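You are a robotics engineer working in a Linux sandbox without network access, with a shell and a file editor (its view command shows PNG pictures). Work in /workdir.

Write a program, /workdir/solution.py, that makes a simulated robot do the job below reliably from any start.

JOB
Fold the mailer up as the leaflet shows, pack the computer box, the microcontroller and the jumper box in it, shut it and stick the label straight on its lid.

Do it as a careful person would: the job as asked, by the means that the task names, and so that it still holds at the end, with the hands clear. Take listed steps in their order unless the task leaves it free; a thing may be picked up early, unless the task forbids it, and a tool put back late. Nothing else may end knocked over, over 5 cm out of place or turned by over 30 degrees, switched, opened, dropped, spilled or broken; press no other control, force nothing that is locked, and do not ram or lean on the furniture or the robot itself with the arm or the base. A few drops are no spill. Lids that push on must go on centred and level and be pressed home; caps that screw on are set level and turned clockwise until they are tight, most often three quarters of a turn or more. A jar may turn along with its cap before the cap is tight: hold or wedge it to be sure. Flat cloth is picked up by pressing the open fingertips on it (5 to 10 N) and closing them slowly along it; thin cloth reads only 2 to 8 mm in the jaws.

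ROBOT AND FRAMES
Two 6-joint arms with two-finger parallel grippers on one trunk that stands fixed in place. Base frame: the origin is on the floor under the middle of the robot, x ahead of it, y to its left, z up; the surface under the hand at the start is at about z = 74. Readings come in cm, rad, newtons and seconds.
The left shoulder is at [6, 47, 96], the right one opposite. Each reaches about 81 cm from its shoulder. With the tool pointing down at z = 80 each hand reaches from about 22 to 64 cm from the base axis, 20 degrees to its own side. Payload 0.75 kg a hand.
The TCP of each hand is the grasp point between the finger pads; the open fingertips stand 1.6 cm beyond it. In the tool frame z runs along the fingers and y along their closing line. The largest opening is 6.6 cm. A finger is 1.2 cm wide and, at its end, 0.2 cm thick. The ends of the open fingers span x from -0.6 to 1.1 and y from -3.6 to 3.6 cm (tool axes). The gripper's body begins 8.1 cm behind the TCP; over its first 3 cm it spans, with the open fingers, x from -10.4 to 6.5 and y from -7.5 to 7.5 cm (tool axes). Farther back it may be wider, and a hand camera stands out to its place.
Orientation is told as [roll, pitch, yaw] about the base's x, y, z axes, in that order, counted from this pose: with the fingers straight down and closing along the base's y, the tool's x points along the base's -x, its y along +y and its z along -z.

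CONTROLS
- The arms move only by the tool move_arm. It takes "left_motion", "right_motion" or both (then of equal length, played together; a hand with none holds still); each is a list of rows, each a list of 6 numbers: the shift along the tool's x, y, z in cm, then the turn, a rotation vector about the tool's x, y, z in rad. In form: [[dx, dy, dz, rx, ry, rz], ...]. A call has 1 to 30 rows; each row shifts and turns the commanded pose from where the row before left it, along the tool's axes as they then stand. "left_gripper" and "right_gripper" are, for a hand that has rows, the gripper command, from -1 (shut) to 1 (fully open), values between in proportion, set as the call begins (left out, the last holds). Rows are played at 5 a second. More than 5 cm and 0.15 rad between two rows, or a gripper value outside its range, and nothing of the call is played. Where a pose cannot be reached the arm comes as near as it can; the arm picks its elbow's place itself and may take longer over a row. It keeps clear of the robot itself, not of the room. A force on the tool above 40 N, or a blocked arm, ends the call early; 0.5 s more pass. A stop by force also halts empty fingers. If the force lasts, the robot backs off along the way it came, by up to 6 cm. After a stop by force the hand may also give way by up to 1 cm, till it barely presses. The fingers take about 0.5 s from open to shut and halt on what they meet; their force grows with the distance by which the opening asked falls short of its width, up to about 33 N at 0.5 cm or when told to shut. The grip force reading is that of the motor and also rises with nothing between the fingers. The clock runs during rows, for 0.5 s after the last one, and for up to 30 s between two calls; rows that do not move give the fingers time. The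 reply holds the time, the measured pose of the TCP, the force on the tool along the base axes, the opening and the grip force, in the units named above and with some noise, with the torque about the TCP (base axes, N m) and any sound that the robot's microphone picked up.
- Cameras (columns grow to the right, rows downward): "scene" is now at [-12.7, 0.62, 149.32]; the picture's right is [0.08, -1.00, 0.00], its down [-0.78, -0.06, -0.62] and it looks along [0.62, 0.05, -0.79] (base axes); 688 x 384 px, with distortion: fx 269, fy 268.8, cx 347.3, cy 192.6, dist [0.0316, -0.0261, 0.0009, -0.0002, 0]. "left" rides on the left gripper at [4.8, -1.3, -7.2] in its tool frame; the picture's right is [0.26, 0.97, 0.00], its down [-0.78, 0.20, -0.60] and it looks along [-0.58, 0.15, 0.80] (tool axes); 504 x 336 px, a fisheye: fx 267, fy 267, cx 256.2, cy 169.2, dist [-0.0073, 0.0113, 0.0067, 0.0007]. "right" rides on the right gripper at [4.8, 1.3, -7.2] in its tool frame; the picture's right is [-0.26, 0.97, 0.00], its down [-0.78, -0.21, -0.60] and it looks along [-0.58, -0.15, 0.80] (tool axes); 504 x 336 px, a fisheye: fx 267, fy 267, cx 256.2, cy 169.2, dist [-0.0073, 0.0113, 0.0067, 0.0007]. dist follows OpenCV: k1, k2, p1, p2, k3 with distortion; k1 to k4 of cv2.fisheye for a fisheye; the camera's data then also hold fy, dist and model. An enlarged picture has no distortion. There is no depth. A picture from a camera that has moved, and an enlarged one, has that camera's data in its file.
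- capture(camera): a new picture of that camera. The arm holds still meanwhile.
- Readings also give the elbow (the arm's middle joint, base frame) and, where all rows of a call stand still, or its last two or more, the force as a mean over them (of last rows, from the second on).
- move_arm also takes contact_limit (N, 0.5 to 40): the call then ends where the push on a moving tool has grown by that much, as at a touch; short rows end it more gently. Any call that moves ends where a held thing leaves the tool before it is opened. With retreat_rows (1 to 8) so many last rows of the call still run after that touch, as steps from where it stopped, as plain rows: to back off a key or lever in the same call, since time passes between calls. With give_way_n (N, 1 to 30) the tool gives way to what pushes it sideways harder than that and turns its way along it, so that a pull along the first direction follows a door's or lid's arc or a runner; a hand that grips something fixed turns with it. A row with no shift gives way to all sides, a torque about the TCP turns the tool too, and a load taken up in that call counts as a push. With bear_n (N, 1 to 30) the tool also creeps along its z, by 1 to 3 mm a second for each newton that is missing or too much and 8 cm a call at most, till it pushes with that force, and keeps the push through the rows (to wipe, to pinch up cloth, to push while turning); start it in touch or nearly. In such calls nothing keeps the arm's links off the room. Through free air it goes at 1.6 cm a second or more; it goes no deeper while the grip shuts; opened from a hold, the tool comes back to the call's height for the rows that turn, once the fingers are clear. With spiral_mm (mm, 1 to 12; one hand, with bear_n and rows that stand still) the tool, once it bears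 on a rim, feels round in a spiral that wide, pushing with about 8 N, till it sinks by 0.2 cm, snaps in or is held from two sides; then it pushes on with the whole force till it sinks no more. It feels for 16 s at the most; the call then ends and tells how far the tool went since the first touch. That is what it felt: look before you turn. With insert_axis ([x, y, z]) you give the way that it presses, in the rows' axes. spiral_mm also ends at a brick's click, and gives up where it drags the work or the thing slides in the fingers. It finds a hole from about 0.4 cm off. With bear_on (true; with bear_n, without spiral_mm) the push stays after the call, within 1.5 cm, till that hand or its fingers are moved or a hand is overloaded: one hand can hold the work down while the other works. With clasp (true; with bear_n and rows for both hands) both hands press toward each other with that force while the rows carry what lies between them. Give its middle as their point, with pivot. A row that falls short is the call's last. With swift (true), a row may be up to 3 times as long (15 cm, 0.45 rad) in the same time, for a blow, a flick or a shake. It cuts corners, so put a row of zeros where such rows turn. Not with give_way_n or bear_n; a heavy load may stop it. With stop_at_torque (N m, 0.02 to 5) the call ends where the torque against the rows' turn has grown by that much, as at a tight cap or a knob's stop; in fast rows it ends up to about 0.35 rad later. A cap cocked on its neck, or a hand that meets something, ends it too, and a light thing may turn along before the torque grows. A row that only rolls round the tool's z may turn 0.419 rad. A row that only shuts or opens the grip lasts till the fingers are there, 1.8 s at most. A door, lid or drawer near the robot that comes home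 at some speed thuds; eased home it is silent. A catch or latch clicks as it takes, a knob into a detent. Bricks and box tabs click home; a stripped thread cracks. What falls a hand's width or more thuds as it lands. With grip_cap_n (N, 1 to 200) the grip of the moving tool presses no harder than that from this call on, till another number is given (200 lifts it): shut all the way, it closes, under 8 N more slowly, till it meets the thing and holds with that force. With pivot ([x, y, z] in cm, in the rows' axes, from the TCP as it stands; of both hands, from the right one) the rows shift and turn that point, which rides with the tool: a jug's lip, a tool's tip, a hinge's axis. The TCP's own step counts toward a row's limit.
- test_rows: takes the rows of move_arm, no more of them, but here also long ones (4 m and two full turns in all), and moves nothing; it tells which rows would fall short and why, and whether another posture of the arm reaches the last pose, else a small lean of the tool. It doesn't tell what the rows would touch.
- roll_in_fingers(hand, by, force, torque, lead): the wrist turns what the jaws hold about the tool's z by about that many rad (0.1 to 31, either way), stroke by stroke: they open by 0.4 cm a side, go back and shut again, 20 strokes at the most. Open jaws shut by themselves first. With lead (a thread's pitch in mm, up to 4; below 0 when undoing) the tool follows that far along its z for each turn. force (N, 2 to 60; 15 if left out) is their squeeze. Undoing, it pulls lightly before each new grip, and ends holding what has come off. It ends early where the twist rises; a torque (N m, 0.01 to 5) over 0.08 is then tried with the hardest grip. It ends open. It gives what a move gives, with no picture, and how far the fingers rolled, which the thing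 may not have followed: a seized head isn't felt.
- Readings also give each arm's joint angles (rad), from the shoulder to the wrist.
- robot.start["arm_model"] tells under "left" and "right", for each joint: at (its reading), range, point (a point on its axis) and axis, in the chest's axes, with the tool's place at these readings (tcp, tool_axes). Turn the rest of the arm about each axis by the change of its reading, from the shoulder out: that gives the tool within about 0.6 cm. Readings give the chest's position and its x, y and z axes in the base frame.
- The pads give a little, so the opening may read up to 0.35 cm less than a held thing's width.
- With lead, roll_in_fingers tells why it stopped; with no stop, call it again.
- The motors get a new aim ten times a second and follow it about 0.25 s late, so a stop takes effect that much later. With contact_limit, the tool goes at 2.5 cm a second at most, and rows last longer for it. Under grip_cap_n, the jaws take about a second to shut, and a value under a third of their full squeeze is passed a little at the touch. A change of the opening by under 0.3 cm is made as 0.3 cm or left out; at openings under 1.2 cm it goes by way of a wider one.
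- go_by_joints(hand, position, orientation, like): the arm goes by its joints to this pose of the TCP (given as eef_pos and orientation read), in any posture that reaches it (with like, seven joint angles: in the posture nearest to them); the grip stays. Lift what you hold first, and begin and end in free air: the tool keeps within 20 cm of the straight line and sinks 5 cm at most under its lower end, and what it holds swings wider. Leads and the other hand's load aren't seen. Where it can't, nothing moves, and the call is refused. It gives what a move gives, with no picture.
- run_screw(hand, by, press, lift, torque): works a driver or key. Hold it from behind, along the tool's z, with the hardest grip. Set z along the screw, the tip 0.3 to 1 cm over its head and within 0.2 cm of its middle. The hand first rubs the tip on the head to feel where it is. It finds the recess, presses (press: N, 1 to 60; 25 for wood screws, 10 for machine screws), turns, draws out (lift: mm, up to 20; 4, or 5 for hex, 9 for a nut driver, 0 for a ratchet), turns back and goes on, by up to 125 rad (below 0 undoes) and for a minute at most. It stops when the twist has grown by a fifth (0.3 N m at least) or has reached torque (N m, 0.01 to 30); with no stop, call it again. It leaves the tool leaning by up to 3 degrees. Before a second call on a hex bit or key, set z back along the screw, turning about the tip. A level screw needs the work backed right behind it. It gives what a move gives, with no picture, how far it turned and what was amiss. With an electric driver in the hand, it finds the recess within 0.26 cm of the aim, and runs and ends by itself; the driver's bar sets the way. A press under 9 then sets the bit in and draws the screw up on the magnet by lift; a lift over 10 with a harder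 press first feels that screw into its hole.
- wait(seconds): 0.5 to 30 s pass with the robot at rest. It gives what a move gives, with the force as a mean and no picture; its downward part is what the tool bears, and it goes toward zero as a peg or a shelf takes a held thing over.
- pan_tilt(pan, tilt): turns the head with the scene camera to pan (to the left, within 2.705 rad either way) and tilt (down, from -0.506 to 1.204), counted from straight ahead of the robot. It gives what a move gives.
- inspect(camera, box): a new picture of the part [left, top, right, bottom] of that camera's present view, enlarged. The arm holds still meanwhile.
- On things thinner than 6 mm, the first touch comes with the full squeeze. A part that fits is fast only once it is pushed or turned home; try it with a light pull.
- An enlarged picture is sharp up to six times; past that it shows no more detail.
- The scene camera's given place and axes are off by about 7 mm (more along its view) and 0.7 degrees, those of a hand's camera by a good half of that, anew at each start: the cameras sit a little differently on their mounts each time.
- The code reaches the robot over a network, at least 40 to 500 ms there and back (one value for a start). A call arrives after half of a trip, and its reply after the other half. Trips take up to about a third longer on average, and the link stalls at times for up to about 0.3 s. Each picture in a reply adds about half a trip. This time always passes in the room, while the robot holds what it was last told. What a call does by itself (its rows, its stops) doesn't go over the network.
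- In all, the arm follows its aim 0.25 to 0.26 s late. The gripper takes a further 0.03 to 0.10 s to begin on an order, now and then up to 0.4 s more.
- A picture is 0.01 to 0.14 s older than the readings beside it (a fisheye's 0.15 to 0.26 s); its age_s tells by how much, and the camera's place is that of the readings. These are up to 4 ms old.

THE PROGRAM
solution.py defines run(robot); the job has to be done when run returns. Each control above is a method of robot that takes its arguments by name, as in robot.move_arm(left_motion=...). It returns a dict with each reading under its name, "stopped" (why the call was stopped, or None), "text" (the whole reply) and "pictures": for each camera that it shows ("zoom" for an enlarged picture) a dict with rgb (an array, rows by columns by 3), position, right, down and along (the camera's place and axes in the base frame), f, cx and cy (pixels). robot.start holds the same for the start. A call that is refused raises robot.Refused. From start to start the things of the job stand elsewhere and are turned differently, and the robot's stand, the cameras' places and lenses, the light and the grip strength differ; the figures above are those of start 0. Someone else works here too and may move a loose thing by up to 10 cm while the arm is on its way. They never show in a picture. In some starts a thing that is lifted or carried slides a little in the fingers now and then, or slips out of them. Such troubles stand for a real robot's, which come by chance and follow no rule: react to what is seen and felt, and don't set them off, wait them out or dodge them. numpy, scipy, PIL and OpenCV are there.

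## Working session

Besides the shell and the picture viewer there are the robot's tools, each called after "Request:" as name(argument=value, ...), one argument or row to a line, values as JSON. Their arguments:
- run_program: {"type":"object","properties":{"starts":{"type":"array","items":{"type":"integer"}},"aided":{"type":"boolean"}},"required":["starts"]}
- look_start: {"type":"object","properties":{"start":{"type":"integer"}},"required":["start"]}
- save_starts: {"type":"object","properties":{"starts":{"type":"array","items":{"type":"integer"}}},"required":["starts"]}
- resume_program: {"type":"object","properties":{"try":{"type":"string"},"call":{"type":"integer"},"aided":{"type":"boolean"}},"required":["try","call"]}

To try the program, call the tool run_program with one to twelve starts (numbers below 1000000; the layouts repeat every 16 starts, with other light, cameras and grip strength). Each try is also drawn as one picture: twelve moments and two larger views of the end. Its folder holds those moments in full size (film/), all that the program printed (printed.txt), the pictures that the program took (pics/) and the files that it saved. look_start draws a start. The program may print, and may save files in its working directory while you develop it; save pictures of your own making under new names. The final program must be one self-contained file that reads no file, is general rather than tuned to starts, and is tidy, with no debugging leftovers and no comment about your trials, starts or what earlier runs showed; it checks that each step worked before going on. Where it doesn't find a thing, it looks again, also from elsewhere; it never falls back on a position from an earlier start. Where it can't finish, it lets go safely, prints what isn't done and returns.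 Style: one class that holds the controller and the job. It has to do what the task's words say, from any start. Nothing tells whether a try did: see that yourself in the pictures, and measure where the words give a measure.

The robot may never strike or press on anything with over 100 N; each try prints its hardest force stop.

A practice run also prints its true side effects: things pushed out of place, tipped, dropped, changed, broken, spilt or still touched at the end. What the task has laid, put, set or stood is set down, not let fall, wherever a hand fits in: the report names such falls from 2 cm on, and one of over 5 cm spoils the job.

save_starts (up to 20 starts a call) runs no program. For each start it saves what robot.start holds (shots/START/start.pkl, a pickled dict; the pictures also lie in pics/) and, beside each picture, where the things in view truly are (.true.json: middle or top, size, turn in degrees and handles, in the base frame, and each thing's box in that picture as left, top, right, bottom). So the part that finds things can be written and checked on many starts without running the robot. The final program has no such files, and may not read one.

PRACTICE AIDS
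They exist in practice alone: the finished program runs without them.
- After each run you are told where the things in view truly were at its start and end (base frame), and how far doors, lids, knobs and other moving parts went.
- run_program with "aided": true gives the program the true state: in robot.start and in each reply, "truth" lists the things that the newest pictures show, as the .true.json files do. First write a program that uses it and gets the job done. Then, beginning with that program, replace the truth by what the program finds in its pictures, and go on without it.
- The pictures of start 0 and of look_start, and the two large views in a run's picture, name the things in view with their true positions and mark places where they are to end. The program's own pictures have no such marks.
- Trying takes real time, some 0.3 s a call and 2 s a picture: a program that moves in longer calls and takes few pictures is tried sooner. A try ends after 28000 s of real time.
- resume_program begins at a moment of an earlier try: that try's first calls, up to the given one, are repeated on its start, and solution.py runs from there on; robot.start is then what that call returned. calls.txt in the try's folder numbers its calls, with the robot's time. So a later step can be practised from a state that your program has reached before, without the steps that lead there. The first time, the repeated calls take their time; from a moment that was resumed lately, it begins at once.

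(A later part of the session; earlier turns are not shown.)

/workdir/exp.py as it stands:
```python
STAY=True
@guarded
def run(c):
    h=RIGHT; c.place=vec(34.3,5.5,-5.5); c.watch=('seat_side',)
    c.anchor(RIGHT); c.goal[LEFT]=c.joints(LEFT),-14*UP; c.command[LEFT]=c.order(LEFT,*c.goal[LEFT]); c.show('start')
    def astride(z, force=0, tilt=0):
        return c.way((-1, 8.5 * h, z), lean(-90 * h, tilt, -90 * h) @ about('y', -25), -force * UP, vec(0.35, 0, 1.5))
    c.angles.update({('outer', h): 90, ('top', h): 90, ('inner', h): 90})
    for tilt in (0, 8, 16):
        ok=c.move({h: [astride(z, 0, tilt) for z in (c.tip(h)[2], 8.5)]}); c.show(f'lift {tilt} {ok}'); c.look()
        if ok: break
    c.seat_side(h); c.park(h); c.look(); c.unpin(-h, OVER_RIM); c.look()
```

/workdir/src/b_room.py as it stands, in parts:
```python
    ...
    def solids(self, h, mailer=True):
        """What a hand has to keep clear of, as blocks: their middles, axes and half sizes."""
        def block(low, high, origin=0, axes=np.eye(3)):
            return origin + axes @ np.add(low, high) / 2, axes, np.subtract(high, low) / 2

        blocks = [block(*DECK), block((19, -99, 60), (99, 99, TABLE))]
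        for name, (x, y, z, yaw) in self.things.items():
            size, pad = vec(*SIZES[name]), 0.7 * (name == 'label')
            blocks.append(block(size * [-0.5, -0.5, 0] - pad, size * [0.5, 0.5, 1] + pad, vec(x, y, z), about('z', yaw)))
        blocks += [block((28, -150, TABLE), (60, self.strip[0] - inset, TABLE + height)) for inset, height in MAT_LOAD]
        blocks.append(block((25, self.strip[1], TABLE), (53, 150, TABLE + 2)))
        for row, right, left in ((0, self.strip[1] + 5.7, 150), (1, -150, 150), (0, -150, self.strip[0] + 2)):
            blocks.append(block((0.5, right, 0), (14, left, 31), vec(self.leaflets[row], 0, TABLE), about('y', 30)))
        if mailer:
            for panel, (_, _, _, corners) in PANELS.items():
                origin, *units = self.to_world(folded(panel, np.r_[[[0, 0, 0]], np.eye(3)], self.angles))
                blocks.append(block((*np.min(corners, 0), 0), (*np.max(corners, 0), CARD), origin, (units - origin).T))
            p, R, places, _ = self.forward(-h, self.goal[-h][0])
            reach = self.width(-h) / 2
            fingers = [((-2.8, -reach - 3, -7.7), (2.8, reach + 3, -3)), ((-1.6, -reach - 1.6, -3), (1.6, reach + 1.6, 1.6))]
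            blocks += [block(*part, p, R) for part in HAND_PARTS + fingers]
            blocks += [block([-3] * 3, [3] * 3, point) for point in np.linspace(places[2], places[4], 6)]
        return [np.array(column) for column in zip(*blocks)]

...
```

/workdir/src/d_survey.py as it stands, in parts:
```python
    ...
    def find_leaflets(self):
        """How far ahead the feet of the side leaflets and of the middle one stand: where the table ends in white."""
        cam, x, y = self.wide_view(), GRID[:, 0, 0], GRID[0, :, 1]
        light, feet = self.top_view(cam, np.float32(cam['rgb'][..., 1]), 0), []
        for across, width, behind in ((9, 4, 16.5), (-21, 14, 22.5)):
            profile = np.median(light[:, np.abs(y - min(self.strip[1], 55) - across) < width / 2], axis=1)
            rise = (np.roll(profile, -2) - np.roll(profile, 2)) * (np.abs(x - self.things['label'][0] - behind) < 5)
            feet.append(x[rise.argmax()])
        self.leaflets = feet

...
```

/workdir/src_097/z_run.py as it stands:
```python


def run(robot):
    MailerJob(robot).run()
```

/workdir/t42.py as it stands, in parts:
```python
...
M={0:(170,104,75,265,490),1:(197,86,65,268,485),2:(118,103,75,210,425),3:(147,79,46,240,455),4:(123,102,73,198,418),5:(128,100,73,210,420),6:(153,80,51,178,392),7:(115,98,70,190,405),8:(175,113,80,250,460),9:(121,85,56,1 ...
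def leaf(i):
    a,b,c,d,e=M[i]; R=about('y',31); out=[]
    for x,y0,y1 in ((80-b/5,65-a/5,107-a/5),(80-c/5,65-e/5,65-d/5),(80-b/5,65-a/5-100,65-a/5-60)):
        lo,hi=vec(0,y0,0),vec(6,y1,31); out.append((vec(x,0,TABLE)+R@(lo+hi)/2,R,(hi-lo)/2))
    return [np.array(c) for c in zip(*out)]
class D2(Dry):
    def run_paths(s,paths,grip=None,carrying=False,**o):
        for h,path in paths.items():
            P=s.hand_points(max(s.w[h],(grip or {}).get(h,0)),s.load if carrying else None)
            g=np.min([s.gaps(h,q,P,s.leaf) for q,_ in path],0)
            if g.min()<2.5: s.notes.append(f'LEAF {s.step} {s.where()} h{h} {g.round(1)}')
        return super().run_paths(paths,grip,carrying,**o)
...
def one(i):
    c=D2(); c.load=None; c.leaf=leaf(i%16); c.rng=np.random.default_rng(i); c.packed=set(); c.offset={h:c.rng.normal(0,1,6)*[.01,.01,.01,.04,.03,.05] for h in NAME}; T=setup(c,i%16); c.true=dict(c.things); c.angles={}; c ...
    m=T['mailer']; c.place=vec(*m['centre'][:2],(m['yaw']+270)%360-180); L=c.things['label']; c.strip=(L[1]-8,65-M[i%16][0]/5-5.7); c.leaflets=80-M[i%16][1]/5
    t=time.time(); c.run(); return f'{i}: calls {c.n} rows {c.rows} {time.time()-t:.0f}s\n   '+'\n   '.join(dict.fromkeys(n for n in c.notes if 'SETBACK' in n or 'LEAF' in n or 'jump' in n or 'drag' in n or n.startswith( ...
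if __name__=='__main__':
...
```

```bash
cd /workdir && sed -i 's/        self.leaflets = feet$/        self.leaflets = np.clip(feet[0], feet[1] - 7, feet[1] - 4.5), feet[1]/' src/d_survey.py && python3 - <<'E'
s=open('t42.py').read()
s=s.replace("a,b,c,d,e=M[i]; R=","a,b,c,d,e=M[i]; b,c=(80-LF[i])*5; R=").replace("def leaf(i):","LF=pickle.load(open('leaf.pkl','rb'))\ndef leaf(i):").replace("c.leaflets=80-M[i%16][1]/5","c.leaflets=LF[i%16]+c.rng.uniform(-.5,.5,2)").replace("if g.min()<2.5","if g.min()<1.0").replace("or 'jump' in n or 'drag'","or ' jump ' in n or 'park jumper' in n or 'drag'")
open('t42.py','w').write(s)
E
time python3 t42.py $(seq 0 15) 28 44 24 16 2>&1 | grep -v '^The job' | tee tmp/after.txt | cut -c1-200
```

```text
0: calls 370 rows 2979 39s
   LEAF ('move_aside', 'jumper box') carry:1441<move_aside:1739 h1 [ 0.3  3.3 41.8]
   LEAF ('move_aside', 'jumper box') carry:1442<move_aside:1739 h1 [ 0.3  3.3 41.8]
   LEAF ('move_aside', 'jumper box') carry:1443<move_aside:1739 h1 [ 0.3  4.6 43.3]
   LEAF ('move_aside', 'jumper box') carry:1444<move_aside:1739 h1 [ 0.5  4.9 43.3]
   reach: park jumper box [  59.    16.8 -118. ] -> [ 59.5  16.8 -96. ]
1: calls 361 rows 2852 32s
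   reach: park jumper box [60.7 13.7  8. ] -> [60.7 13.7  8. ]
2: calls 361 rows 2876 36s
   reach: park jumper box [ 55.4  31.6 -22. ] -> [ 58.4  33.6 -96. ]
3: calls 348 rows 2775 37s
   reach: park jumper box [ 62.8  24.2 -38. ] -> [ 62.8  24.2 -38. ]
4: calls 372 rows 3027 39s
   reach: park jumper box [  57.1   28.2 -155. ] -> [ 59.1  25.2 -96. ]
5: calls 381 rows 3034 42s
   LEAF ('move_aside', 'jumper box') carry:1441<move_aside:1739 h1 [ 9.9  0.8 36.9]
   LEAF ('move_aside', 'jumper box') carry:1442<move_aside:1739 h1 [ 9.8  0.8 36.9]
   reach: park jumper box [ 56.3  22.4 139. ] -> [ 60.3  20.4 319. ]
   fold_ear:1250<turn_ears_in:1767 h-1 [] jump 0.37
6: calls 380 rows 2972 38s
   reach: park jumper box [ 58.8  24.8 -96. ] -> [ 60.8  24.8 -96. ]
7: calls 366 rows 2963 35s
   LEAF ('move_aside', 'jumper box') carry:1441<move_aside:1739 h1 [14.5  0.5 31.8]
   LEAF ('move_aside', 'jumper box') carry:1442<move_aside:1739 h1 [14.5  0.4 31.8]
   reach: park jumper box [  54.9   25.5 -138. ] -> [59.9 23.5 42. ]
   LEAF ('pack', 'jumper box') carry:1433<pack:1817 h1 [14.5  0.9 31.8]
8: calls 360 rows 2952 40s
   reach: park jumper box [ 61.5  22.4 -94. ] -> [ 61.5  22.4 -94. ]
   reach: drag jumper box from [ 61.5  22.4  74.  -94. ] mailer [33.1 -1.6 -6.7] label [ 41.1 -27.3  81.5 -85. ] plan (1, array([-4.,  0.,  0.]))
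9: calls 369 rows 2946 33s
   reach: park jumper box [65.5 31.  -8. ] -> [65.5 31.  -8. ]
   fold_ear:1250<turn_ears_in:1767 h-1 [] jump 0.35
10: calls 351 rows 2890 39s
   reach: park jumper box [ 58.5   8.5 130. ] -> [ 58.5  21.5 310. ]
   fold_ear:1250<turn_ears_in:1767 h-1 [] jump 0.42
11: calls 375 rows 2967 36s
   LEAF ('move_aside', 'jumper box') travel:543<carry:1435 h1 [ 0.9  3.4 45. ]
   LEAF ('move_aside', 'jumper box') carry:1441<move_aside:1739 h1 [-0.3  2.1 46.5]
   LEAF ('move_aside', 'jumper box') carry:1442<move_aside:1739 h1 [-0.5  1.9 46.5]
   LEAF ('move_aside', 'jumper box') carry:1443<move_aside:1739 h1 [-0.5  1.9 46.9]
   LEAF ('move_aside', 'jumper box') carry:1444<move_aside:1739 h1 [ 0.   2.5 46.9]
   reach: park jumper box [  56.6   28.3 -104. ] -> [  59.6   31.3 -104. ]
12: calls 371 rows 2964 38s
   LEAF ('move_aside', 'jumper box') carry:1441<move_aside:1739 h1 [10.2  0.5 37.5]
   LEAF ('move_aside', 'jumper box') carry:1442<move_aside:1739 h1 [10.1  0.4 37.5]
   reach: park jumper box [  57.4    8.3 -175. ] -> [61.4 10.3  5. ]
13: calls 370 rows 2968 36s
   reach: park jumper box [ 60.6  31.6 -67. ] -> [ 60.6  31.6 -67. ]
14: calls 371 rows 2959 34s
   reach: park jumper box [ 59.2  36.2 134. ] -> [ 59.7  36.2 314. ]
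   travel:543<pin:571 h-1 [("('wing', -1)", -0.1), ('lid', 0.1), ('tuck', 0.9)]
15: calls 344 rows 2748 32s
   reach: park jumper box [  59.1   23.4 -145. ] -> [61.1 24.4 35. ]
28: calls 370 rows 2945 36s
   reach: park jumper box [  57.4    8.3 -175. ] -> [  57.4    8.3 -175. ]
44: calls 346 rows 2777 34s
   reach: park jumper box [  57.4    8.3 -175. ] -> [  57.4    8.3 -175. ]
24: calls 377 rows 3075 39s
   reach: park jumper box [ 61.5  22.4 -94. ] -> [ 61.5  22.4 -94. ]
   travel:543<pin:571 h-1 [("('wing', -1)", -0.1), ('lid', 0.1), ('tuck', 0.3)]
   reach: drag jumper box from [ 61.5  22.4  74.  -94. ] mailer [33.4 -1.  -6. ] label [ 41.1 -27.3  81.5 -85. ] plan (1, array([-4.,  0.,  0.]))
16: calls 373 rows 2988 40s
   LEAF ('move_aside', 'jumper box') carry:1441<move_aside:1739 h1 [ 0.3  3.3 41.8]
   LEAF ('move_aside', 'jumper box') carry:1442<move_aside:1739 h1 [ 0.3  3.3 41.8]
   LEAF ('move_aside', 'jumper box') carry:1443<move_aside:1739 h1 [ 0.3  4.6 43.3]
   LEAF ('move_aside', 'jumper box') carry:1444<move_aside:1739 h1 [ 0.5  4.9 43.3]
   reach: park jumper box [  59.    16.8 -118. ] -> [ 59.5  16.8 -96. ]
   LEAF ('pack', 'jumper box') carry:1429<pack:1817 h1 [ 0.3  4.3 43.3]
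   LEAF ('pack', 'jumper box') carry:1431<pack:1817 h1 [ 0.3  4.3 43.3]
   LEAF ('pack', 'jumper box') carry:1433<pack:1817 h1 [ 0.5  3.4 41.8]
real	6m46.743s
user	12m12.447s
sys	0m0.454s
```

```bash
cd /workdir && sed -i 's/block((0.5, right, 0), (14, left, 31)/block((0, right, 0), (14, left, 31)/' src/b_room.py && time python3 t42.py 0 5 7 8 10 11 12 28 27 23 2>&1 | grep -v '^The job' | cut -c1-200
```

```text
0: calls 370 rows 2979 41s
   LEAF ('move_aside', 'jumper box') carry:1441<move_aside:1739 h1 [ 0.3  3.3 41.8]
   LEAF ('move_aside', 'jumper box') carry:1442<move_aside:1739 h1 [ 0.3  3.3 41.8]
   LEAF ('move_aside', 'jumper box') carry:1443<move_aside:1739 h1 [ 0.3  4.6 43.3]
   LEAF ('move_aside', 'jumper box') carry:1444<move_aside:1739 h1 [ 0.5  4.9 43.3]
   reach: park jumper box [  59.    16.8 -118. ] -> [ 59.5  16.8 -96. ]
5: calls 381 rows 3034 43s
   LEAF ('move_aside', 'jumper box') carry:1441<move_aside:1739 h1 [ 9.9  0.8 36.9]
   LEAF ('move_aside', 'jumper box') carry:1442<move_aside:1739 h1 [ 9.8  0.8 36.9]
   reach: park jumper box [ 56.3  22.4 139. ] -> [ 60.3  20.4 319. ]
   fold_ear:1250<turn_ears_in:1767 h-1 [] jump 0.37
7: calls 366 rows 2947 35s
   LEAF ('move_aside', 'jumper box') carry:1441<move_aside:1739 h1 [14.5  0.5 30.6]
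   LEAF ('move_aside', 'jumper box') carry:1442<move_aside:1739 h1 [14.5  0.4 30.6]
   reach: park jumper box [  54.9   25.5 -138. ] -> [59.9 23.5 42. ]
   LEAF ('pack', 'jumper box') carry:1433<pack:1817 h1 [14.5  0.9 31.2]
8: calls 360 rows 2952 40s
   reach: park jumper box [ 61.5  22.4 -94. ] -> [ 61.5  22.4 -94. ]
   reach: drag jumper box from [ 61.5  22.4  74.  -94. ] mailer [33.1 -1.6 -6.7] label [ 41.1 -27.3  81.5 -85. ] plan (1, array([-4.,  0.,  0.]))
10: calls 351 rows 2888 39s
   reach: park jumper box [ 58.5   8.5 130. ] -> [ 58.5  21.5 310. ]
   fold_ear:1250<turn_ears_in:1767 h-1 [] jump 0.42
11: calls 376 rows 3024 37s
   reach: park jumper box [  56.6   28.3 -104. ] -> [59.6 31.3 76. ]
12: calls 371 rows 2964 37s
   LEAF ('move_aside', 'jumper box') carry:1441<move_aside:1739 h1 [10.2  0.5 37.5]
   LEAF ('move_aside', 'jumper box') carry:1442<move_aside:1739 h1 [10.1  0.4 37.5]
   reach: park jumper box [  57.4    8.3 -175. ] -> [61.4 10.3  5. ]
28: calls 370 rows 2945 37s
   reach: park jumper box [  57.4    8.3 -175. ] -> [  57.4    8.3 -175. ]
27: calls 365 rows 2920 33s
   reach: park jumper box [  56.6   28.3 -104. ] -> [59.6 31.3 76. ]
23: calls 365 rows 2941 34s
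   LEAF ('move_aside', 'jumper box') carry:1441<move_aside:1739 h1 [14.5  0.5 30.6]
   LEAF ('move_aside', 'jumper box') carry:1442<move_aside:1739 h1 [14.5  0.4 30.6]
   reach: park jumper box [  54.9   25.5 -138. ] -> [59.9 23.5 42. ]
   travel:543<pin:571 h-1 [("('wing', -1)", -0.1), ('lid', 0.1), ('tuck', 0.9)]
   LEAF ('pack', 'jumper box') carry:1433<pack:1817 h1 [14.5  0.9 30.7]
real	3m37.758s
user	6m13.159s
sys	0m0.249s
```

```bash
cd /workdir && python3 build.py final && python3 -m py_compile solution.py && diff solution_097.py solution.py; cp solution.py solution_098.py; cp -r src src_098
```

```text
187c187
<         self.strip = -69, 69
---
>         self.strip, self.leaflets = (-69, 69), (99, 99)
448a449,450
>         for row, right, left in ((0, self.strip[1] + 5.7, 150), (1, -150, 150), (0, -150, self.strip[0] + 2)):
>             blocks.append(block((0, right, 0), (14, left, 31), vec(self.leaflets[row], 0, TABLE), about('y', 30)))
866a869,878
>     def find_leaflets(self):
>         """How far ahead the feet of the side leaflets and of the middle one stand: where the table ends in white."""
>         cam, x, y = self.wide_view(), GRID[:, 0, 0], GRID[0, :, 1]
>         light, feet = self.top_view(cam, np.float32(cam['rgb'][..., 1]), 0), []
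>         for across, width, behind in ((9, 4, 16.5), (-21, 14, 22.5)):
>             profile = np.median(light[:, np.abs(y - min(self.strip[1], 55) - across) < width / 2], axis=1)
>             rise = (np.roll(profile, -2) - np.roll(profile, 2)) * (np.abs(x - self.things['label'][0] - behind) < 5)
>             feet.append(x[rise.argmax()])
>         self.leaflets = np.clip(feet[0], feet[1] - 7, feet[1] - 4.5), feet[1]
> 
1718a1731
>         self.find_leaflets()
```

Request:
run_program(
  starts=[120,121,122,123,124,125,126,127,128,130,133,135],
)

```text
start 120: the program ran to its end; ended at 1201 s after 514 calls; force stops 1, the hardest at 40 N; side effects: none; picture: runs/098_start120/film.png
truly, at the start (base frame, cm): mailer middle [32.7, -8.4, 74.1], turned -82.0 degrees; computer box middle [47.9, 13.7, 74.8], turned -77.0 degrees; mailer inside top [33.1, -8.3, 74.3], turned -82.0 degrees; microcontroller middle [25.2, -29.3, 74.8], turned 91.0 degrees; jumper box middle [61.5, 22.4, 74.8], turned -94.0 degrees; label middle [41.1, -27.3, 81.6], turned -85.0 degrees; label feeder middle [47.1, -26.8, 77.7], turned -85.0 degrees; mailer right inner wall middle [35.3, -27.1, 74.1], turned to 0.0 degrees (shut 90.0, open 0.0); mailer right wall top middle [34.9, -23.7, 74.1], turned to 0.0 degrees (shut 90.0, open 0.0); mailer right outer wall middle [34.4, -20.3, 74.1], turned to -0.0 degrees (shut 90.0, open 0.0); mailer right back ear middle [42.8, -18.1, 74.1], turned to 0.0 degrees (shut 90.0, open 0.0); scorched cell middle [47.0, -40.1, 75.9], turned -90.0 degrees; mailer right front ear middle [25.6, -20.5, 74.1], turned to -0.0 degrees (shut 90.0, open 0.0); red thumb nut middle [37.5, -47.8, 79.3], turned -90.0 degrees; mailer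 right lid wing middle [51.4, -15.9, 74.1], turned to 0.0 degrees (shut 90.0, open 0.0); mailer left inner wall middle [30.1, 10.3, 74.1], turned to 0.0 degrees (shut 90.0, open 0.0)
truly, at the end (base frame, cm): mailer middle [33.4, -0.5, 74.1], turned -94.0 degrees; label middle [33.1, -2.4, 80.4], turned -94.0 degrees; white frame sheet middle [33.5, 32.0, 75.4], turned -92.0 degrees; sheet rest middle [39.0, 32.0, 74.6], turned -90.0 degrees; brown spacer sheet middle [44.5, 32.0, 75.4], turned -91.0 degrees; label feeder middle [47.1, -26.8, 77.7], turned -85.0 degrees; brass thumb nut middle [28.5, 44.2, 75.4], turned 90.0 degrees; red thumb nut middle [37.5, -47.8, 79.3], turned -90.0 degrees; mailer right wall top middle [32.8, -9.0, 80.4], turned to 90.9 degrees (shut 90.0, open 0.0); mailer left wall top middle [34.0, 8.0, 80.5], turned to 89.2 degrees (shut 90.0, open 0.0); brass thumb nut middle [28.5, 48.4, 75.4], turned 90.0 degrees; mailer right outer wall middle [32.8, -9.3, 77.3], turned to 89.6 degrees (shut 90.0, open 0.0); mailer right inner wall middle [32.8, -8.6, 77.3], turned to 88.5 degrees (shut 90.0, open 0.0); mailer right front ear middle [29.7, -8.7, 77.2], turned to 89.5 degrees (shut 90.0, open 0.0); mailer left outer wall middle [34.0, 8.4, 77.3], turned to 89.6 degrees (shut 90.0, open 0.0); mailer right lid wing middle [33.0, -7.8, 77.9], turned to 97.9 degrees (shut 90.0, open 0.0)
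truly, parts that move: mailer right inner wall turns from 90 (shut) to 0 (open) degrees: 0 at the start, -0.4 to 99.7 on the way, 88.5 at the end; mailer right wall top turns from 90 (shut) to 0 (open) degrees: 0 at the start, -0.4 to 99.3 on the way, 90.9 at the end; mailer right outer wall turns from 90 (shut) to 0 (open) degrees: -0 at the start, -0.4 to 90.5 on the way, 89.6 at the end; mailer right back ear turns from 90 (shut) to 0 (open) degrees: 0 at the start, -20.3 to 156 on the way, 89.5 at the end; mailer right front ear turns from 90 (shut) to 0 (open) degrees: -0 at the start, -22.1 to 149.1 on the way, 89.5 at the end; mailer right lid wing turns from 90 (shut) to 0 (open) degrees: 0 at the start, -2.5 to 164 on the way, 97.9 at the end; mailer left inner wall turns from 90 (shut) to 0 (open) degrees: 0 at the start, 0 to 106.1 on the way, 90.1 at the end; mailer left outer wall turns from 90 (shut) to 0 (open) degrees: -0 at the start, -0 to 90.6 on the way, 89.6 at the end
The job is done.

start 121: the program ran to its end; ended at 1121 s after 514 calls; force stops 1, the hardest at 40 N; side effects: none; picture: runs/098_start121/film.png
truly, at the start (base frame, cm): mailer middle [32.7, 7.8, 74.1], turned -99.0 degrees; computer box middle [52.4, 25.5, 74.8], turned -31.0 degrees; mailer inside top [33.1, 7.7, 74.3], turned -99.0 degrees; microcontroller middle [42.0, -11.7, 74.8], turned -8.0 degrees; jumper box middle [65.5, 31.0, 74.8], turned -8.0 degrees; label middle [47.4, -18.1, 81.6], turned -85.0 degrees; mailer right wall top middle [30.4, -7.5, 74.1], turned to 0.0 degrees (shut 90.0, open 0.0); mailer right inner wall middle [29.9, -10.9, 74.1], turned to 0.0 degrees (shut 90.0, open 0.0); mailer right outer wall middle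 [30.9, -4.1, 74.1], turned to -0.0 degrees (shut 90.0, open 0.0); mailer right front ear middle [22.5, -1.8, 74.1], turned to -0.0 degrees (shut 90.0, open 0.0); mailer right back ear middle [39.6, -4.4, 74.1], turned to 0.0 degrees (shut 90.0, open 0.0); mailer left outer wall middle [34.4, 19.7, 74.1], turned to -0.0 degrees (shut 90.0, open 0.0); mailer left front ear middle [25.7, 20.0, 74.1], turned to -0.0 degrees (shut 90.0, open 0.0); mailer left wall top middle [35.0, 23.1, 74.1], turned to 0.0 degrees (shut 90.0, open 0.0); mailer front wall middle [24.0, 9.1, 74.1], turned to 0.0 degrees (shut 90.0, open 0.0); mailer left inner wall middle [35.5, 26.5, 74.1], turned to 0.0 degrees (shut 90.0, open 0.0)
truly, at the end (base frame, cm): mailer middle [34.8, 9.6, 74.1], turned -97.0 degrees; label middle [34.7, 7.9, 80.4], turned -98.0 degrees; white frame sheet middle [38.5, 42.0, 75.4], turned -92.0 degrees; red thumb nut middle [42.5, -37.8, 79.3], turned -90.0 degrees; mailer left wall top middle [35.7, 18.1, 80.5], turned to 85.5 degrees (shut 90.0, open 0.0); sheet rest middle [44.0, 42.0, 74.6], turned -90.0 degrees; mailer left front ear middle [32.6, 18.5, 77.2], turned to 89.5 degrees (shut 90.0, open 0.0); mailer left outer wall middle [35.8, 18.4, 77.3], turned to 89.6 degrees (shut 90.0, open 0.0); mailer left inner wall middle [35.7, 17.7, 77.4], turned to 93.8 degrees (shut 90.0, open 0.0); mailer left lid wing middle [35.8, 17.1, 77.9], turned to 94.0 degrees (shut 90.0, open 0.0); brass thumb nut middle [33.5, 54.2, 75.4], turned 90.0 degrees; brown spacer sheet middle [49.5, 42.0, 75.4], turned -91.0 degrees; battery case lid middle [42.5, -44.0, 79.7], turned -90.0 degrees; scorched cell middle [52.0, -30.1, 75.9], turned -90.0 degrees; battery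 case middle [42.5, -44.0, 77.2], turned -90.0 degrees; label feeder middle [53.5, -17.5, 77.7], turned -85.0 degrees
truly, parts that move: mailer right wall top turns from 90 (shut) to 0 (open) degrees: 0 at the start, -0.2 to 100 on the way, 93.5 at the end; mailer right inner wall turns from 90 (shut) to 0 (open) degrees: 0 at the start, 0 to 100.6 on the way, 85.9 at the end; mailer right outer wall turns from 90 (shut) to 0 (open) degrees: -0 at the start, -0 to 90.6 on the way, 89.6 at the end; mailer right front ear turns from 90 (shut) to 0 (open) degrees: -0 at the start, -22.9 to 166.4 on the way, 89.5 at the end; mailer right back ear turns from 90 (shut) to 0 (open) degrees: 0 at the start, -21.2 to 151.2 on the way, 89.5 at the end; mailer left outer wall turns from 90 (shut) to 0 (open) degrees: -0 at the start, -0 to 90.6 on the way, 89.6 at the end; mailer left front ear turns from 90 (shut) to 0 (open) degrees: -0 at the start, -26.6 to 162.7 on the way, 89.5 at the end; mailer left wall top turns from 90 (shut) to 0 (open) degrees: 0 at the start, -0.1 to 98.8 on the way, 85.5 at the end
The job is done.

start 122: the program ran to its end; ended at 1159 s after 549 calls; force stops 0; side effects: none; picture: runs/098_start122/film.png
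truly, at the start (base frame, cm): mailer middle [27.0, 6.2, 74.1], turned -110.0 degrees; computer box middle [59.7, 32.0, 74.8], turned -79.0 degrees; mailer inside top [27.4, 6.1, 74.3], turned -110.0 degrees; microcontroller middle [28.3, -19.5, 74.8], turned -22.0 degrees; jumper box middle [58.5, 8.5, 74.8], turned 130.0 degrees; label middle [43.7, -17.4, 81.6], turned -85.0 degrees; mailer left outer wall middle [31.1, 17.5, 74.1], turned to -0.0 degrees (shut 90.0, open 0.0); mailer left wall top middle [32.3, 20.8, 74.1], turned to 0.0 degrees (shut 90.0, open 0.0); mailer left back ear middle [38.9, 13.6, 74.1], turned to 0.0 degrees (shut 90.0, open 0.0); mailer left inner wall middle [33.5, 24.0, 74.1], turned to 0.0 degrees (shut 90.0, open 0.0); mailer left front ear middle [22.7, 19.6, 74.1], turned to -0.0 degrees (shut 90.0, open 0.0); mailer back wall middle [35.3, 3.2, 74.1], turned to -0.0 degrees (shut 90.0, open 0.0); mailer right back ear middle [31.3, -7.1, 74.1], turned to 0.0 degrees (shut 90.0, open 0.0); mailer front wall middle [18.8, 9.3, 74.1], turned to 0.0 degrees (shut 90.0, open 0.0); mailer right outer wall middle [22.8, -5.0, 74.1], turned to -0.0 degrees (shut 90.0, open 0.0); mailer right wall top middle [21.6, -8.3, 74.1], turned to 0.0 degrees (shut 90.0, open 0.0)
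truly, at the end (base frame, cm): mailer middle [33.4, 9.9, 74.1], turned -95.0 degrees; label middle [33.7, 7.8, 80.4], turned -96.0 degrees; white frame sheet middle [33.5, 42.0, 75.4], turned -92.0 degrees; red thumb nut middle [37.5, -37.8, 79.3], turned -90.0 degrees; sheet rest middle [39.0, 42.0, 74.6], turned -90.0 degrees; mailer left wall top middle [34.2, 18.3, 80.5], turned to 87.3 degrees (shut 90.0, open 0.0); brown spacer sheet middle [44.5, 42.0, 75.4], turned -91.0 degrees; mailer left outer wall middle [34.2, 18.7, 77.3], turned to 89.6 degrees (shut 90.0, open 0.0); mailer left front ear middle [31.0, 18.6, 77.2], turned to 89.5 degrees (shut 90.0, open 0.0); mailer left inner wall middle [34.1, 18.0, 77.4], turned to 92.0 degrees (shut 90.0, open 0.0); scorched cell middle [47.0, -30.1, 75.9], turned -90.0 degrees; mailer left lid wing middle [34.2, 17.3, 77.9], turned to 95.1 degrees (shut 90.0, open 0.0); battery case lid middle [37.5, -44.0, 79.7], turned -90.0 degrees; cell middle [47.0, -35.1, 75.9], turned -90.0 degrees; label feeder middle [49.8, -16.9, 77.7], turned -85.0 degrees; brass thumb nut middle [28.5, 54.2, 75.4], turned 90.0 degrees
truly, parts that move: mailer left outer wall turns from 90 (shut) to 0 (open) degrees: -0 at the start, -0.1 to 90.4 on the way, 89.6 at the end; mailer left wall top turns from 90 (shut) to 0 (open) degrees: 0 at the start, -0.1 to 99.9 on the way, 87.3 at the end; mailer left back ear turns from 90 (shut) to 0 (open) degrees: 0 at the start, -27.3 to 141.3 on the way, 89.5 at the end; mailer left inner wall turns from 90 (shut) to 0 (open) degrees: 0 at the start, -1.3 to 105.8 on the way, 92 at the end; mailer left front ear turns from 90 (shut) to 0 (open) degrees: -0 at the start, -26.7 to 154.7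 on the way, 89.5 at the end; mailer back wall turns from 90 (shut) to 0 (open) degrees: -0 at the start, -0 to 108.9 on the way, 90.9 at the end; mailer right back ear turns from 90 (shut) to 0 (open) degrees: 0 at the start, -19 to 151.6 on the way, 89.5 at the end; mailer front wall turns from 90 (shut) to 0 (open) degrees: 0 at the start, 0 to 108.9 on the way, 89.4 at the end
setback: the fingers missed an ear
The job is done.

start 123: the program ran to its end; ended at 1099 s after 535 calls; force stops 0; side effects: none; picture: runs/098_start123/film.png
truly, at the start (base frame, cm): mailer middle [28.1, 12.4, 74.1], turned -105.0 degrees; computer box middle [45.1, 26.2, 74.8], turned -83.0 degrees; mailer inside top [28.5, 12.3, 74.3], turned -105.0 degrees; microcontroller middle [34.7, -13.7, 74.8], turned -20.0 degrees; jumper box middle [56.6, 28.3, 74.8], turned -104.0 degrees; label middle [43.3, -18.3, 81.6], turned -84.0 degrees; mailer left inner wall middle [33.0, 30.7, 74.1], turned to 0.0 degrees (shut 90.0, open 0.0); white frame sheet middle [33.5, 42.0, 75.4], turned -92.0 degrees; mailer left wall top middle [32.1, 27.4, 74.1], turned to 0.0 degrees (shut 90.0, open 0.0); brown spacer sheet middle [44.5, 42.0, 75.4], turned -91.0 degrees; sheet rest middle [39.0, 42.0, 74.6], turned -90.0 degrees; mailer left outer wall middle [31.2, 24.0, 74.1], turned to -0.0 degrees (shut 90.0, open 0.0); mailer left back ear middle [39.3, 20.8, 74.1], turned to 0.0 degrees (shut 90.0, open 0.0); mailer right wall top middle [24.2, -2.5, 74.1], turned to 0.0 degrees (shut 90.0, open 0.0); mailer right outer wall middle [25.1, 0.8, 74.1], turned to -0.0 degrees (shut 90.0, open 0.0); mailer right back ear middle [33.7, -0.4, 74.1], turned to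 0.0 degrees (shut 90.0, open 0.0)
truly, at the end (base frame, cm): mailer middle [32.8, 8.9, 74.1], turned -93.0 degrees; label middle [32.6, 7.2, 80.4], turned -94.0 degrees; red thumb nut middle [37.5, -37.8, 79.3], turned -90.0 degrees; white frame sheet middle [33.5, 42.0, 75.4], turned -92.0 degrees; mailer left wall top middle [33.3, 17.4, 80.5], turned to 86.9 degrees (shut 90.0, open 0.0); sheet rest middle [39.0, 42.0, 74.6], turned -90.0 degrees; mailer left outer wall middle [33.3, 17.7, 77.3], turned to 89.6 degrees (shut 90.0, open 0.0); scorched cell middle [47.0, -30.0, 75.9], turned -90.0 degrees; mailer left front ear middle [30.1, 17.6, 77.2], turned to 89.5 degrees (shut 90.0, open 0.0); brown spacer sheet middle [44.5, 42.0, 75.4], turned -91.0 degrees; mailer left inner wall middle [33.3, 17.0, 77.4], turned to 92.4 degrees (shut 90.0, open 0.0); mailer left lid wing middle [33.4, 16.4, 77.9], turned to 94.5 degrees (shut 90.0, open 0.0); battery case lid middle [37.5, -44.0, 79.7], turned -90.0 degrees; label feeder middle [49.4, -17.7, 77.7], turned -84.0 degrees; cell middle [47.0, -35.0, 75.9], turned -90.0 degrees; battery case middle [37.5, -44.0, 77.2], turned -90.0 degrees
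truly, parts that move: mailer left inner wall turns from 90 (shut) to 0 (open) degrees: 0 at the start, 0 to 106.5 on the way, 92.4 at the end; mailer left wall top turns from 90 (shut) to 0 (open) degrees: 0 at the start, -0.1 to 99.1 on the way, 86.9 at the end; mailer left outer wall turns from 90 (shut) to 0 (open) degrees: -0 at the start, -0 to 91.1 on the way, 89.6 at the end; mailer left back ear turns from 90 (shut) to 0 (open) degrees: 0 at the start, -26.4 to 146.7 on the way, 89.5 at the end; mailer right wall top turns from 90 (shut) to 0 (open) degrees: 0 at the start, -1.8 to 99.3 on the way, 93.2 at the end; mailer right outer wall turns from 90 (shut) to 0 (open) degrees: -0 at the start, -4.6 to 90.6 on the way, 89.6 at the end; mailer right back ear turns from 90 (shut) to 0 (open) degrees: 0 at the start, -19.9 to 159 on the way, 89.5 at the end; mailer left front ear turns from 90 (shut) to 0 (open) degrees: -0 at the start, -26 to 156.9 on the way, 89.5 at the end
The job is done.

start 124: the program ran to its end; ended at 1086 s after 523 calls; force stops 1, the hardest at 44 N; side effects: none; picture: runs/098_start124/film.png
truly, at the start (base frame, cm): mailer middle [30.0, -12.3, 74.1], turned -88.0 degrees; computer box middle [44.0, 10.6, 74.8], turned -100.0 degrees; mailer inside top [30.4, -12.3, 74.3], turned -88.0 degrees; microcontroller middle [32.5, -36.2, 74.8], turned -4.0 degrees; jumper box middle [57.4, 8.4, 74.8], turned -175.0 degrees; label middle [43.5, -33.3, 81.6], turned -87.0 degrees; label feeder middle [49.6, -32.9, 77.7], turned -87.0 degrees; mailer right inner wall middle [30.8, -31.2, 74.1], turned to 0.0 degrees (shut 90.0, open 0.0); mailer right wall top middle [30.7, -27.8, 74.1], turned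 to 0.0 degrees (shut 90.0, open 0.0); red thumb nut middle [37.5, -52.8, 79.3], turned -90.0 degrees; mailer right outer wall middle [30.5, -24.3, 74.1], turned to -0.0 degrees (shut 90.0, open 0.0); mailer right back ear middle [39.1, -22.9, 74.1], turned to 0.0 degrees (shut 90.0, open 0.0); scorched cell middle [47.0, -45.0, 75.9], turned -90.0 degrees; mailer left wall top middle [29.3, 3.2, 74.1], turned to 0.0 degrees (shut 90.0, open 0.0); mailer left outer wall middle [29.5, -0.3, 74.1], turned to -0.0 degrees (shut 90.0, open 0.0); mailer left inner wall middle [29.2, 6.6, 74.1], turned to 0.0 degrees (shut 90.0, open 0.0)
truly, at the end (base frame, cm): mailer middle [33.8, -1.1, 74.1], turned -96.0 degrees; label middle [33.4, -3.0, 80.4], turned -97.0 degrees; white frame sheet middle [33.5, 27.0, 75.4], turned -92.0 degrees; brass thumb nut middle [28.5, 39.2, 75.4], turned 90.0 degrees; sheet rest middle [39.0, 27.0, 74.6], turned -90.0 degrees; brown spacer sheet middle [44.5, 27.0, 75.4], turned -91.0 degrees; brass thumb nut middle [28.5, 43.4, 75.4], turned 90.0 degrees; label feeder middle [49.6, -32.9, 77.7], turned -87.0 degrees; mailer right wall top middle [32.9, -9.6, 80.5], turned to 81.5 degrees (shut 90.0, open 0.0); peg strip middle [28.5, 45.5, 74.7], turned -90.0 degrees; brass thumb nut middle [28.5, 47.6, 75.4], turned 90.0 degrees; oak back plate middle [38.8, 45.5, 75.6], turned -90.0 degrees; mailer right outer wall middle [32.9, -9.9, 77.3], turned to 89.6 degrees (shut 90.0, open 0.0); mailer left wall top middle [34.7, 7.3, 80.4], turned to 92.2 degrees (shut 90.0, open 0.0); mailer right inner wall middle [32.9, -9.2, 77.5], turned to 97.8 degrees (shut 90.0, open 0.0); red thumb nut middle [37.5, -52.8, 79.3], turned -90.0 degrees
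truly, parts that move: mailer right inner wall turns from 90 (shut) to 0 (open) degrees: 0 at the start, -0.1 to 110.1 on the way, 97.8 at the end; mailer right wall top turns from 90 (shut) to 0 (open) degrees: 0 at the start, -0.2 to 99.1 on the way, 81.5 at the end; mailer right outer wall turns from 90 (shut) to 0 (open) degrees: -0 at the start, -0.7 to 90.5 on the way, 89.6 at the end; mailer right back ear turns from 90 (shut) to 0 (open) degrees: 0 at the start, -21.5 to 142.9 on the way, 89.5 at the end; mailer left wall top turns from 90 (shut) to 0 (open) degrees: 0 at the start, -0.1 to 100.2 on the way, 92.2 at the end; mailer left outer wall turns from 90 (shut) to 0 (open) degrees: -0 at the start, -0 to 91.1 on the way, 89.6 at the end; mailer left inner wall turns from 90 (shut) to 0 (open) degrees: 0 at the start, 0 to 110.8 on the way, 87.2 at the end; mailer right front ear turns from 90 (shut) to 0 (open) degrees: -0 at the start, -22 to 160 on the way, 89.7 at the end
The job is done.

start 125: the program ran to its end; ended at 1126 s after 523 calls; force stops 0; side effects: none; picture: runs/098_start125/film.png
truly, at the start (base frame, cm): mailer middle [34.6, 10.3, 74.1], turned -112.0 degrees; computer box middle [51.8, 25.7, 74.8], turned -92.0 degrees; mailer inside top [34.9, 10.1, 74.3], turned -112.0 degrees; microcontroller middle [38.6, -13.5, 74.8], turned 17.0 degrees; jumper box middle [60.6, 31.6, 74.8], turned -67.0 degrees; label middle [48.6, -16.9, 81.6], turned -90.0 degrees; mailer right back ear middle [38.4, -3.2, 74.1], turned to 0.0 degrees (shut 90.0, open 0.0); mailer right wall top middle [28.7, -4.1, 74.1], turned to 0.0 degrees (shut 90.0, open 0.0); mailer left wall top middle [40.4, 24.6, 74.1],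 turned to 0.0 degrees (shut 90.0, open 0.0); mailer left front ear middle [30.7, 23.7, 74.1], turned to -0.0 degrees (shut 90.0, open 0.0); mailer left inner wall middle [41.7, 27.8, 74.1], turned to 0.0 degrees (shut 90.0, open 0.0); mailer right outer wall middle [30.0, -0.9, 74.1], turned to -0.0 degrees (shut 90.0, open 0.0); mailer right inner wall middle [27.4, -7.3, 74.1], turned to 0.0 degrees (shut 90.0, open 0.0); mailer left outer wall middle [39.1, 21.4, 74.1], turned to -0.0 degrees (shut 90.0, open 0.0); white frame sheet middle [38.5, 42.0, 75.4], turned -92.0 degrees; mailer right lid wing middle [46.9, -5.6, 74.1], turned to 0.0 degrees (shut 90.0, open 0.0)
truly, at the end (base frame, cm): mailer middle [34.2, 9.9, 74.1], turned -97.0 degrees; label middle [34.1, 8.1, 80.4], turned -98.0 degrees; white frame sheet middle [38.5, 42.0, 75.4], turned -92.0 degrees; mailer left wall top middle [35.3, 18.4, 80.4], turned to 91.9 degrees (shut 90.0, open 0.0); red thumb nut middle [42.5, -37.8, 79.3], turned -90.0 degrees; mailer left front ear middle [32.2, 18.8, 77.2], turned to 89.5 degrees (shut 90.0, open 0.0); mailer left outer wall middle [35.4, 18.7, 77.3], turned to 89.6 degrees (shut 90.0, open 0.0); sheet rest middle [44.0, 42.0, 74.6], turned -90.0 degrees; mailer left inner wall middle [35.3, 18.0, 77.3], turned to 87.4 degrees (shut 90.0, open 0.0); mailer left lid wing middle [35.3, 17.3, 77.9], turned to 95.1 degrees (shut 90.0, open 0.0); battery case lid middle [42.5, -44.0, 79.7], turned -90.0 degrees; brass thumb nut middle [33.5, 54.2, 75.4], turned 90.0 degrees; brown spacer sheet middle [49.5, 42.0, 75.4], turned -91.0 degrees; scorched cell middle [52.0, -30.1, 75.9], turned -90.0 degrees; battery case middle [42.5, -44.0, 77.2], turned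 -90.0 degrees; cell middle [52.0, -35.1, 75.9], turned -90.0 degrees
truly, parts that move: mailer right back ear turns from 90 (shut) to 0 (open) degrees: 0 at the start, -24.1 to 151.5 on the way, 89.5 at the end; mailer right wall top turns from 90 (shut) to 0 (open) degrees: 0 at the start, -0.3 to 99.2 on the way, 93.2 at the end; mailer left wall top turns from 90 (shut) to 0 (open) degrees: 0 at the start, -0.1 to 99.9 on the way, 91.9 at the end; mailer left front ear turns from 90 (shut) to 0 (open) degrees: -0 at the start, -26.8 to 157.1 on the way, 89.5 at the end; mailer left inner wall turns from 90 (shut) to 0 (open) degrees: 0 at the start, 0 to 102.8 on the way, 87.4 at the end; mailer right outer wall turns from 90 (shut) to 0 (open) degrees: -0 at the start, -0.1 to 90.9 on the way, 89.6 at the end; mailer right inner wall turns from 90 (shut) to 0 (open) degrees: 0 at the start, -0.3 to 103.6 on the way, 86.1 at the end; mailer left outer wall turns from 90 (shut) to 0 (open) degrees: -0 at the start, -0 to 90.5 on the way, 89.6 at the end
The job is done.

start 126: the program ran to its end; ended at 865 s after 450 calls; force stops 0; side effects: none; picture: runs/098_start126/film.png
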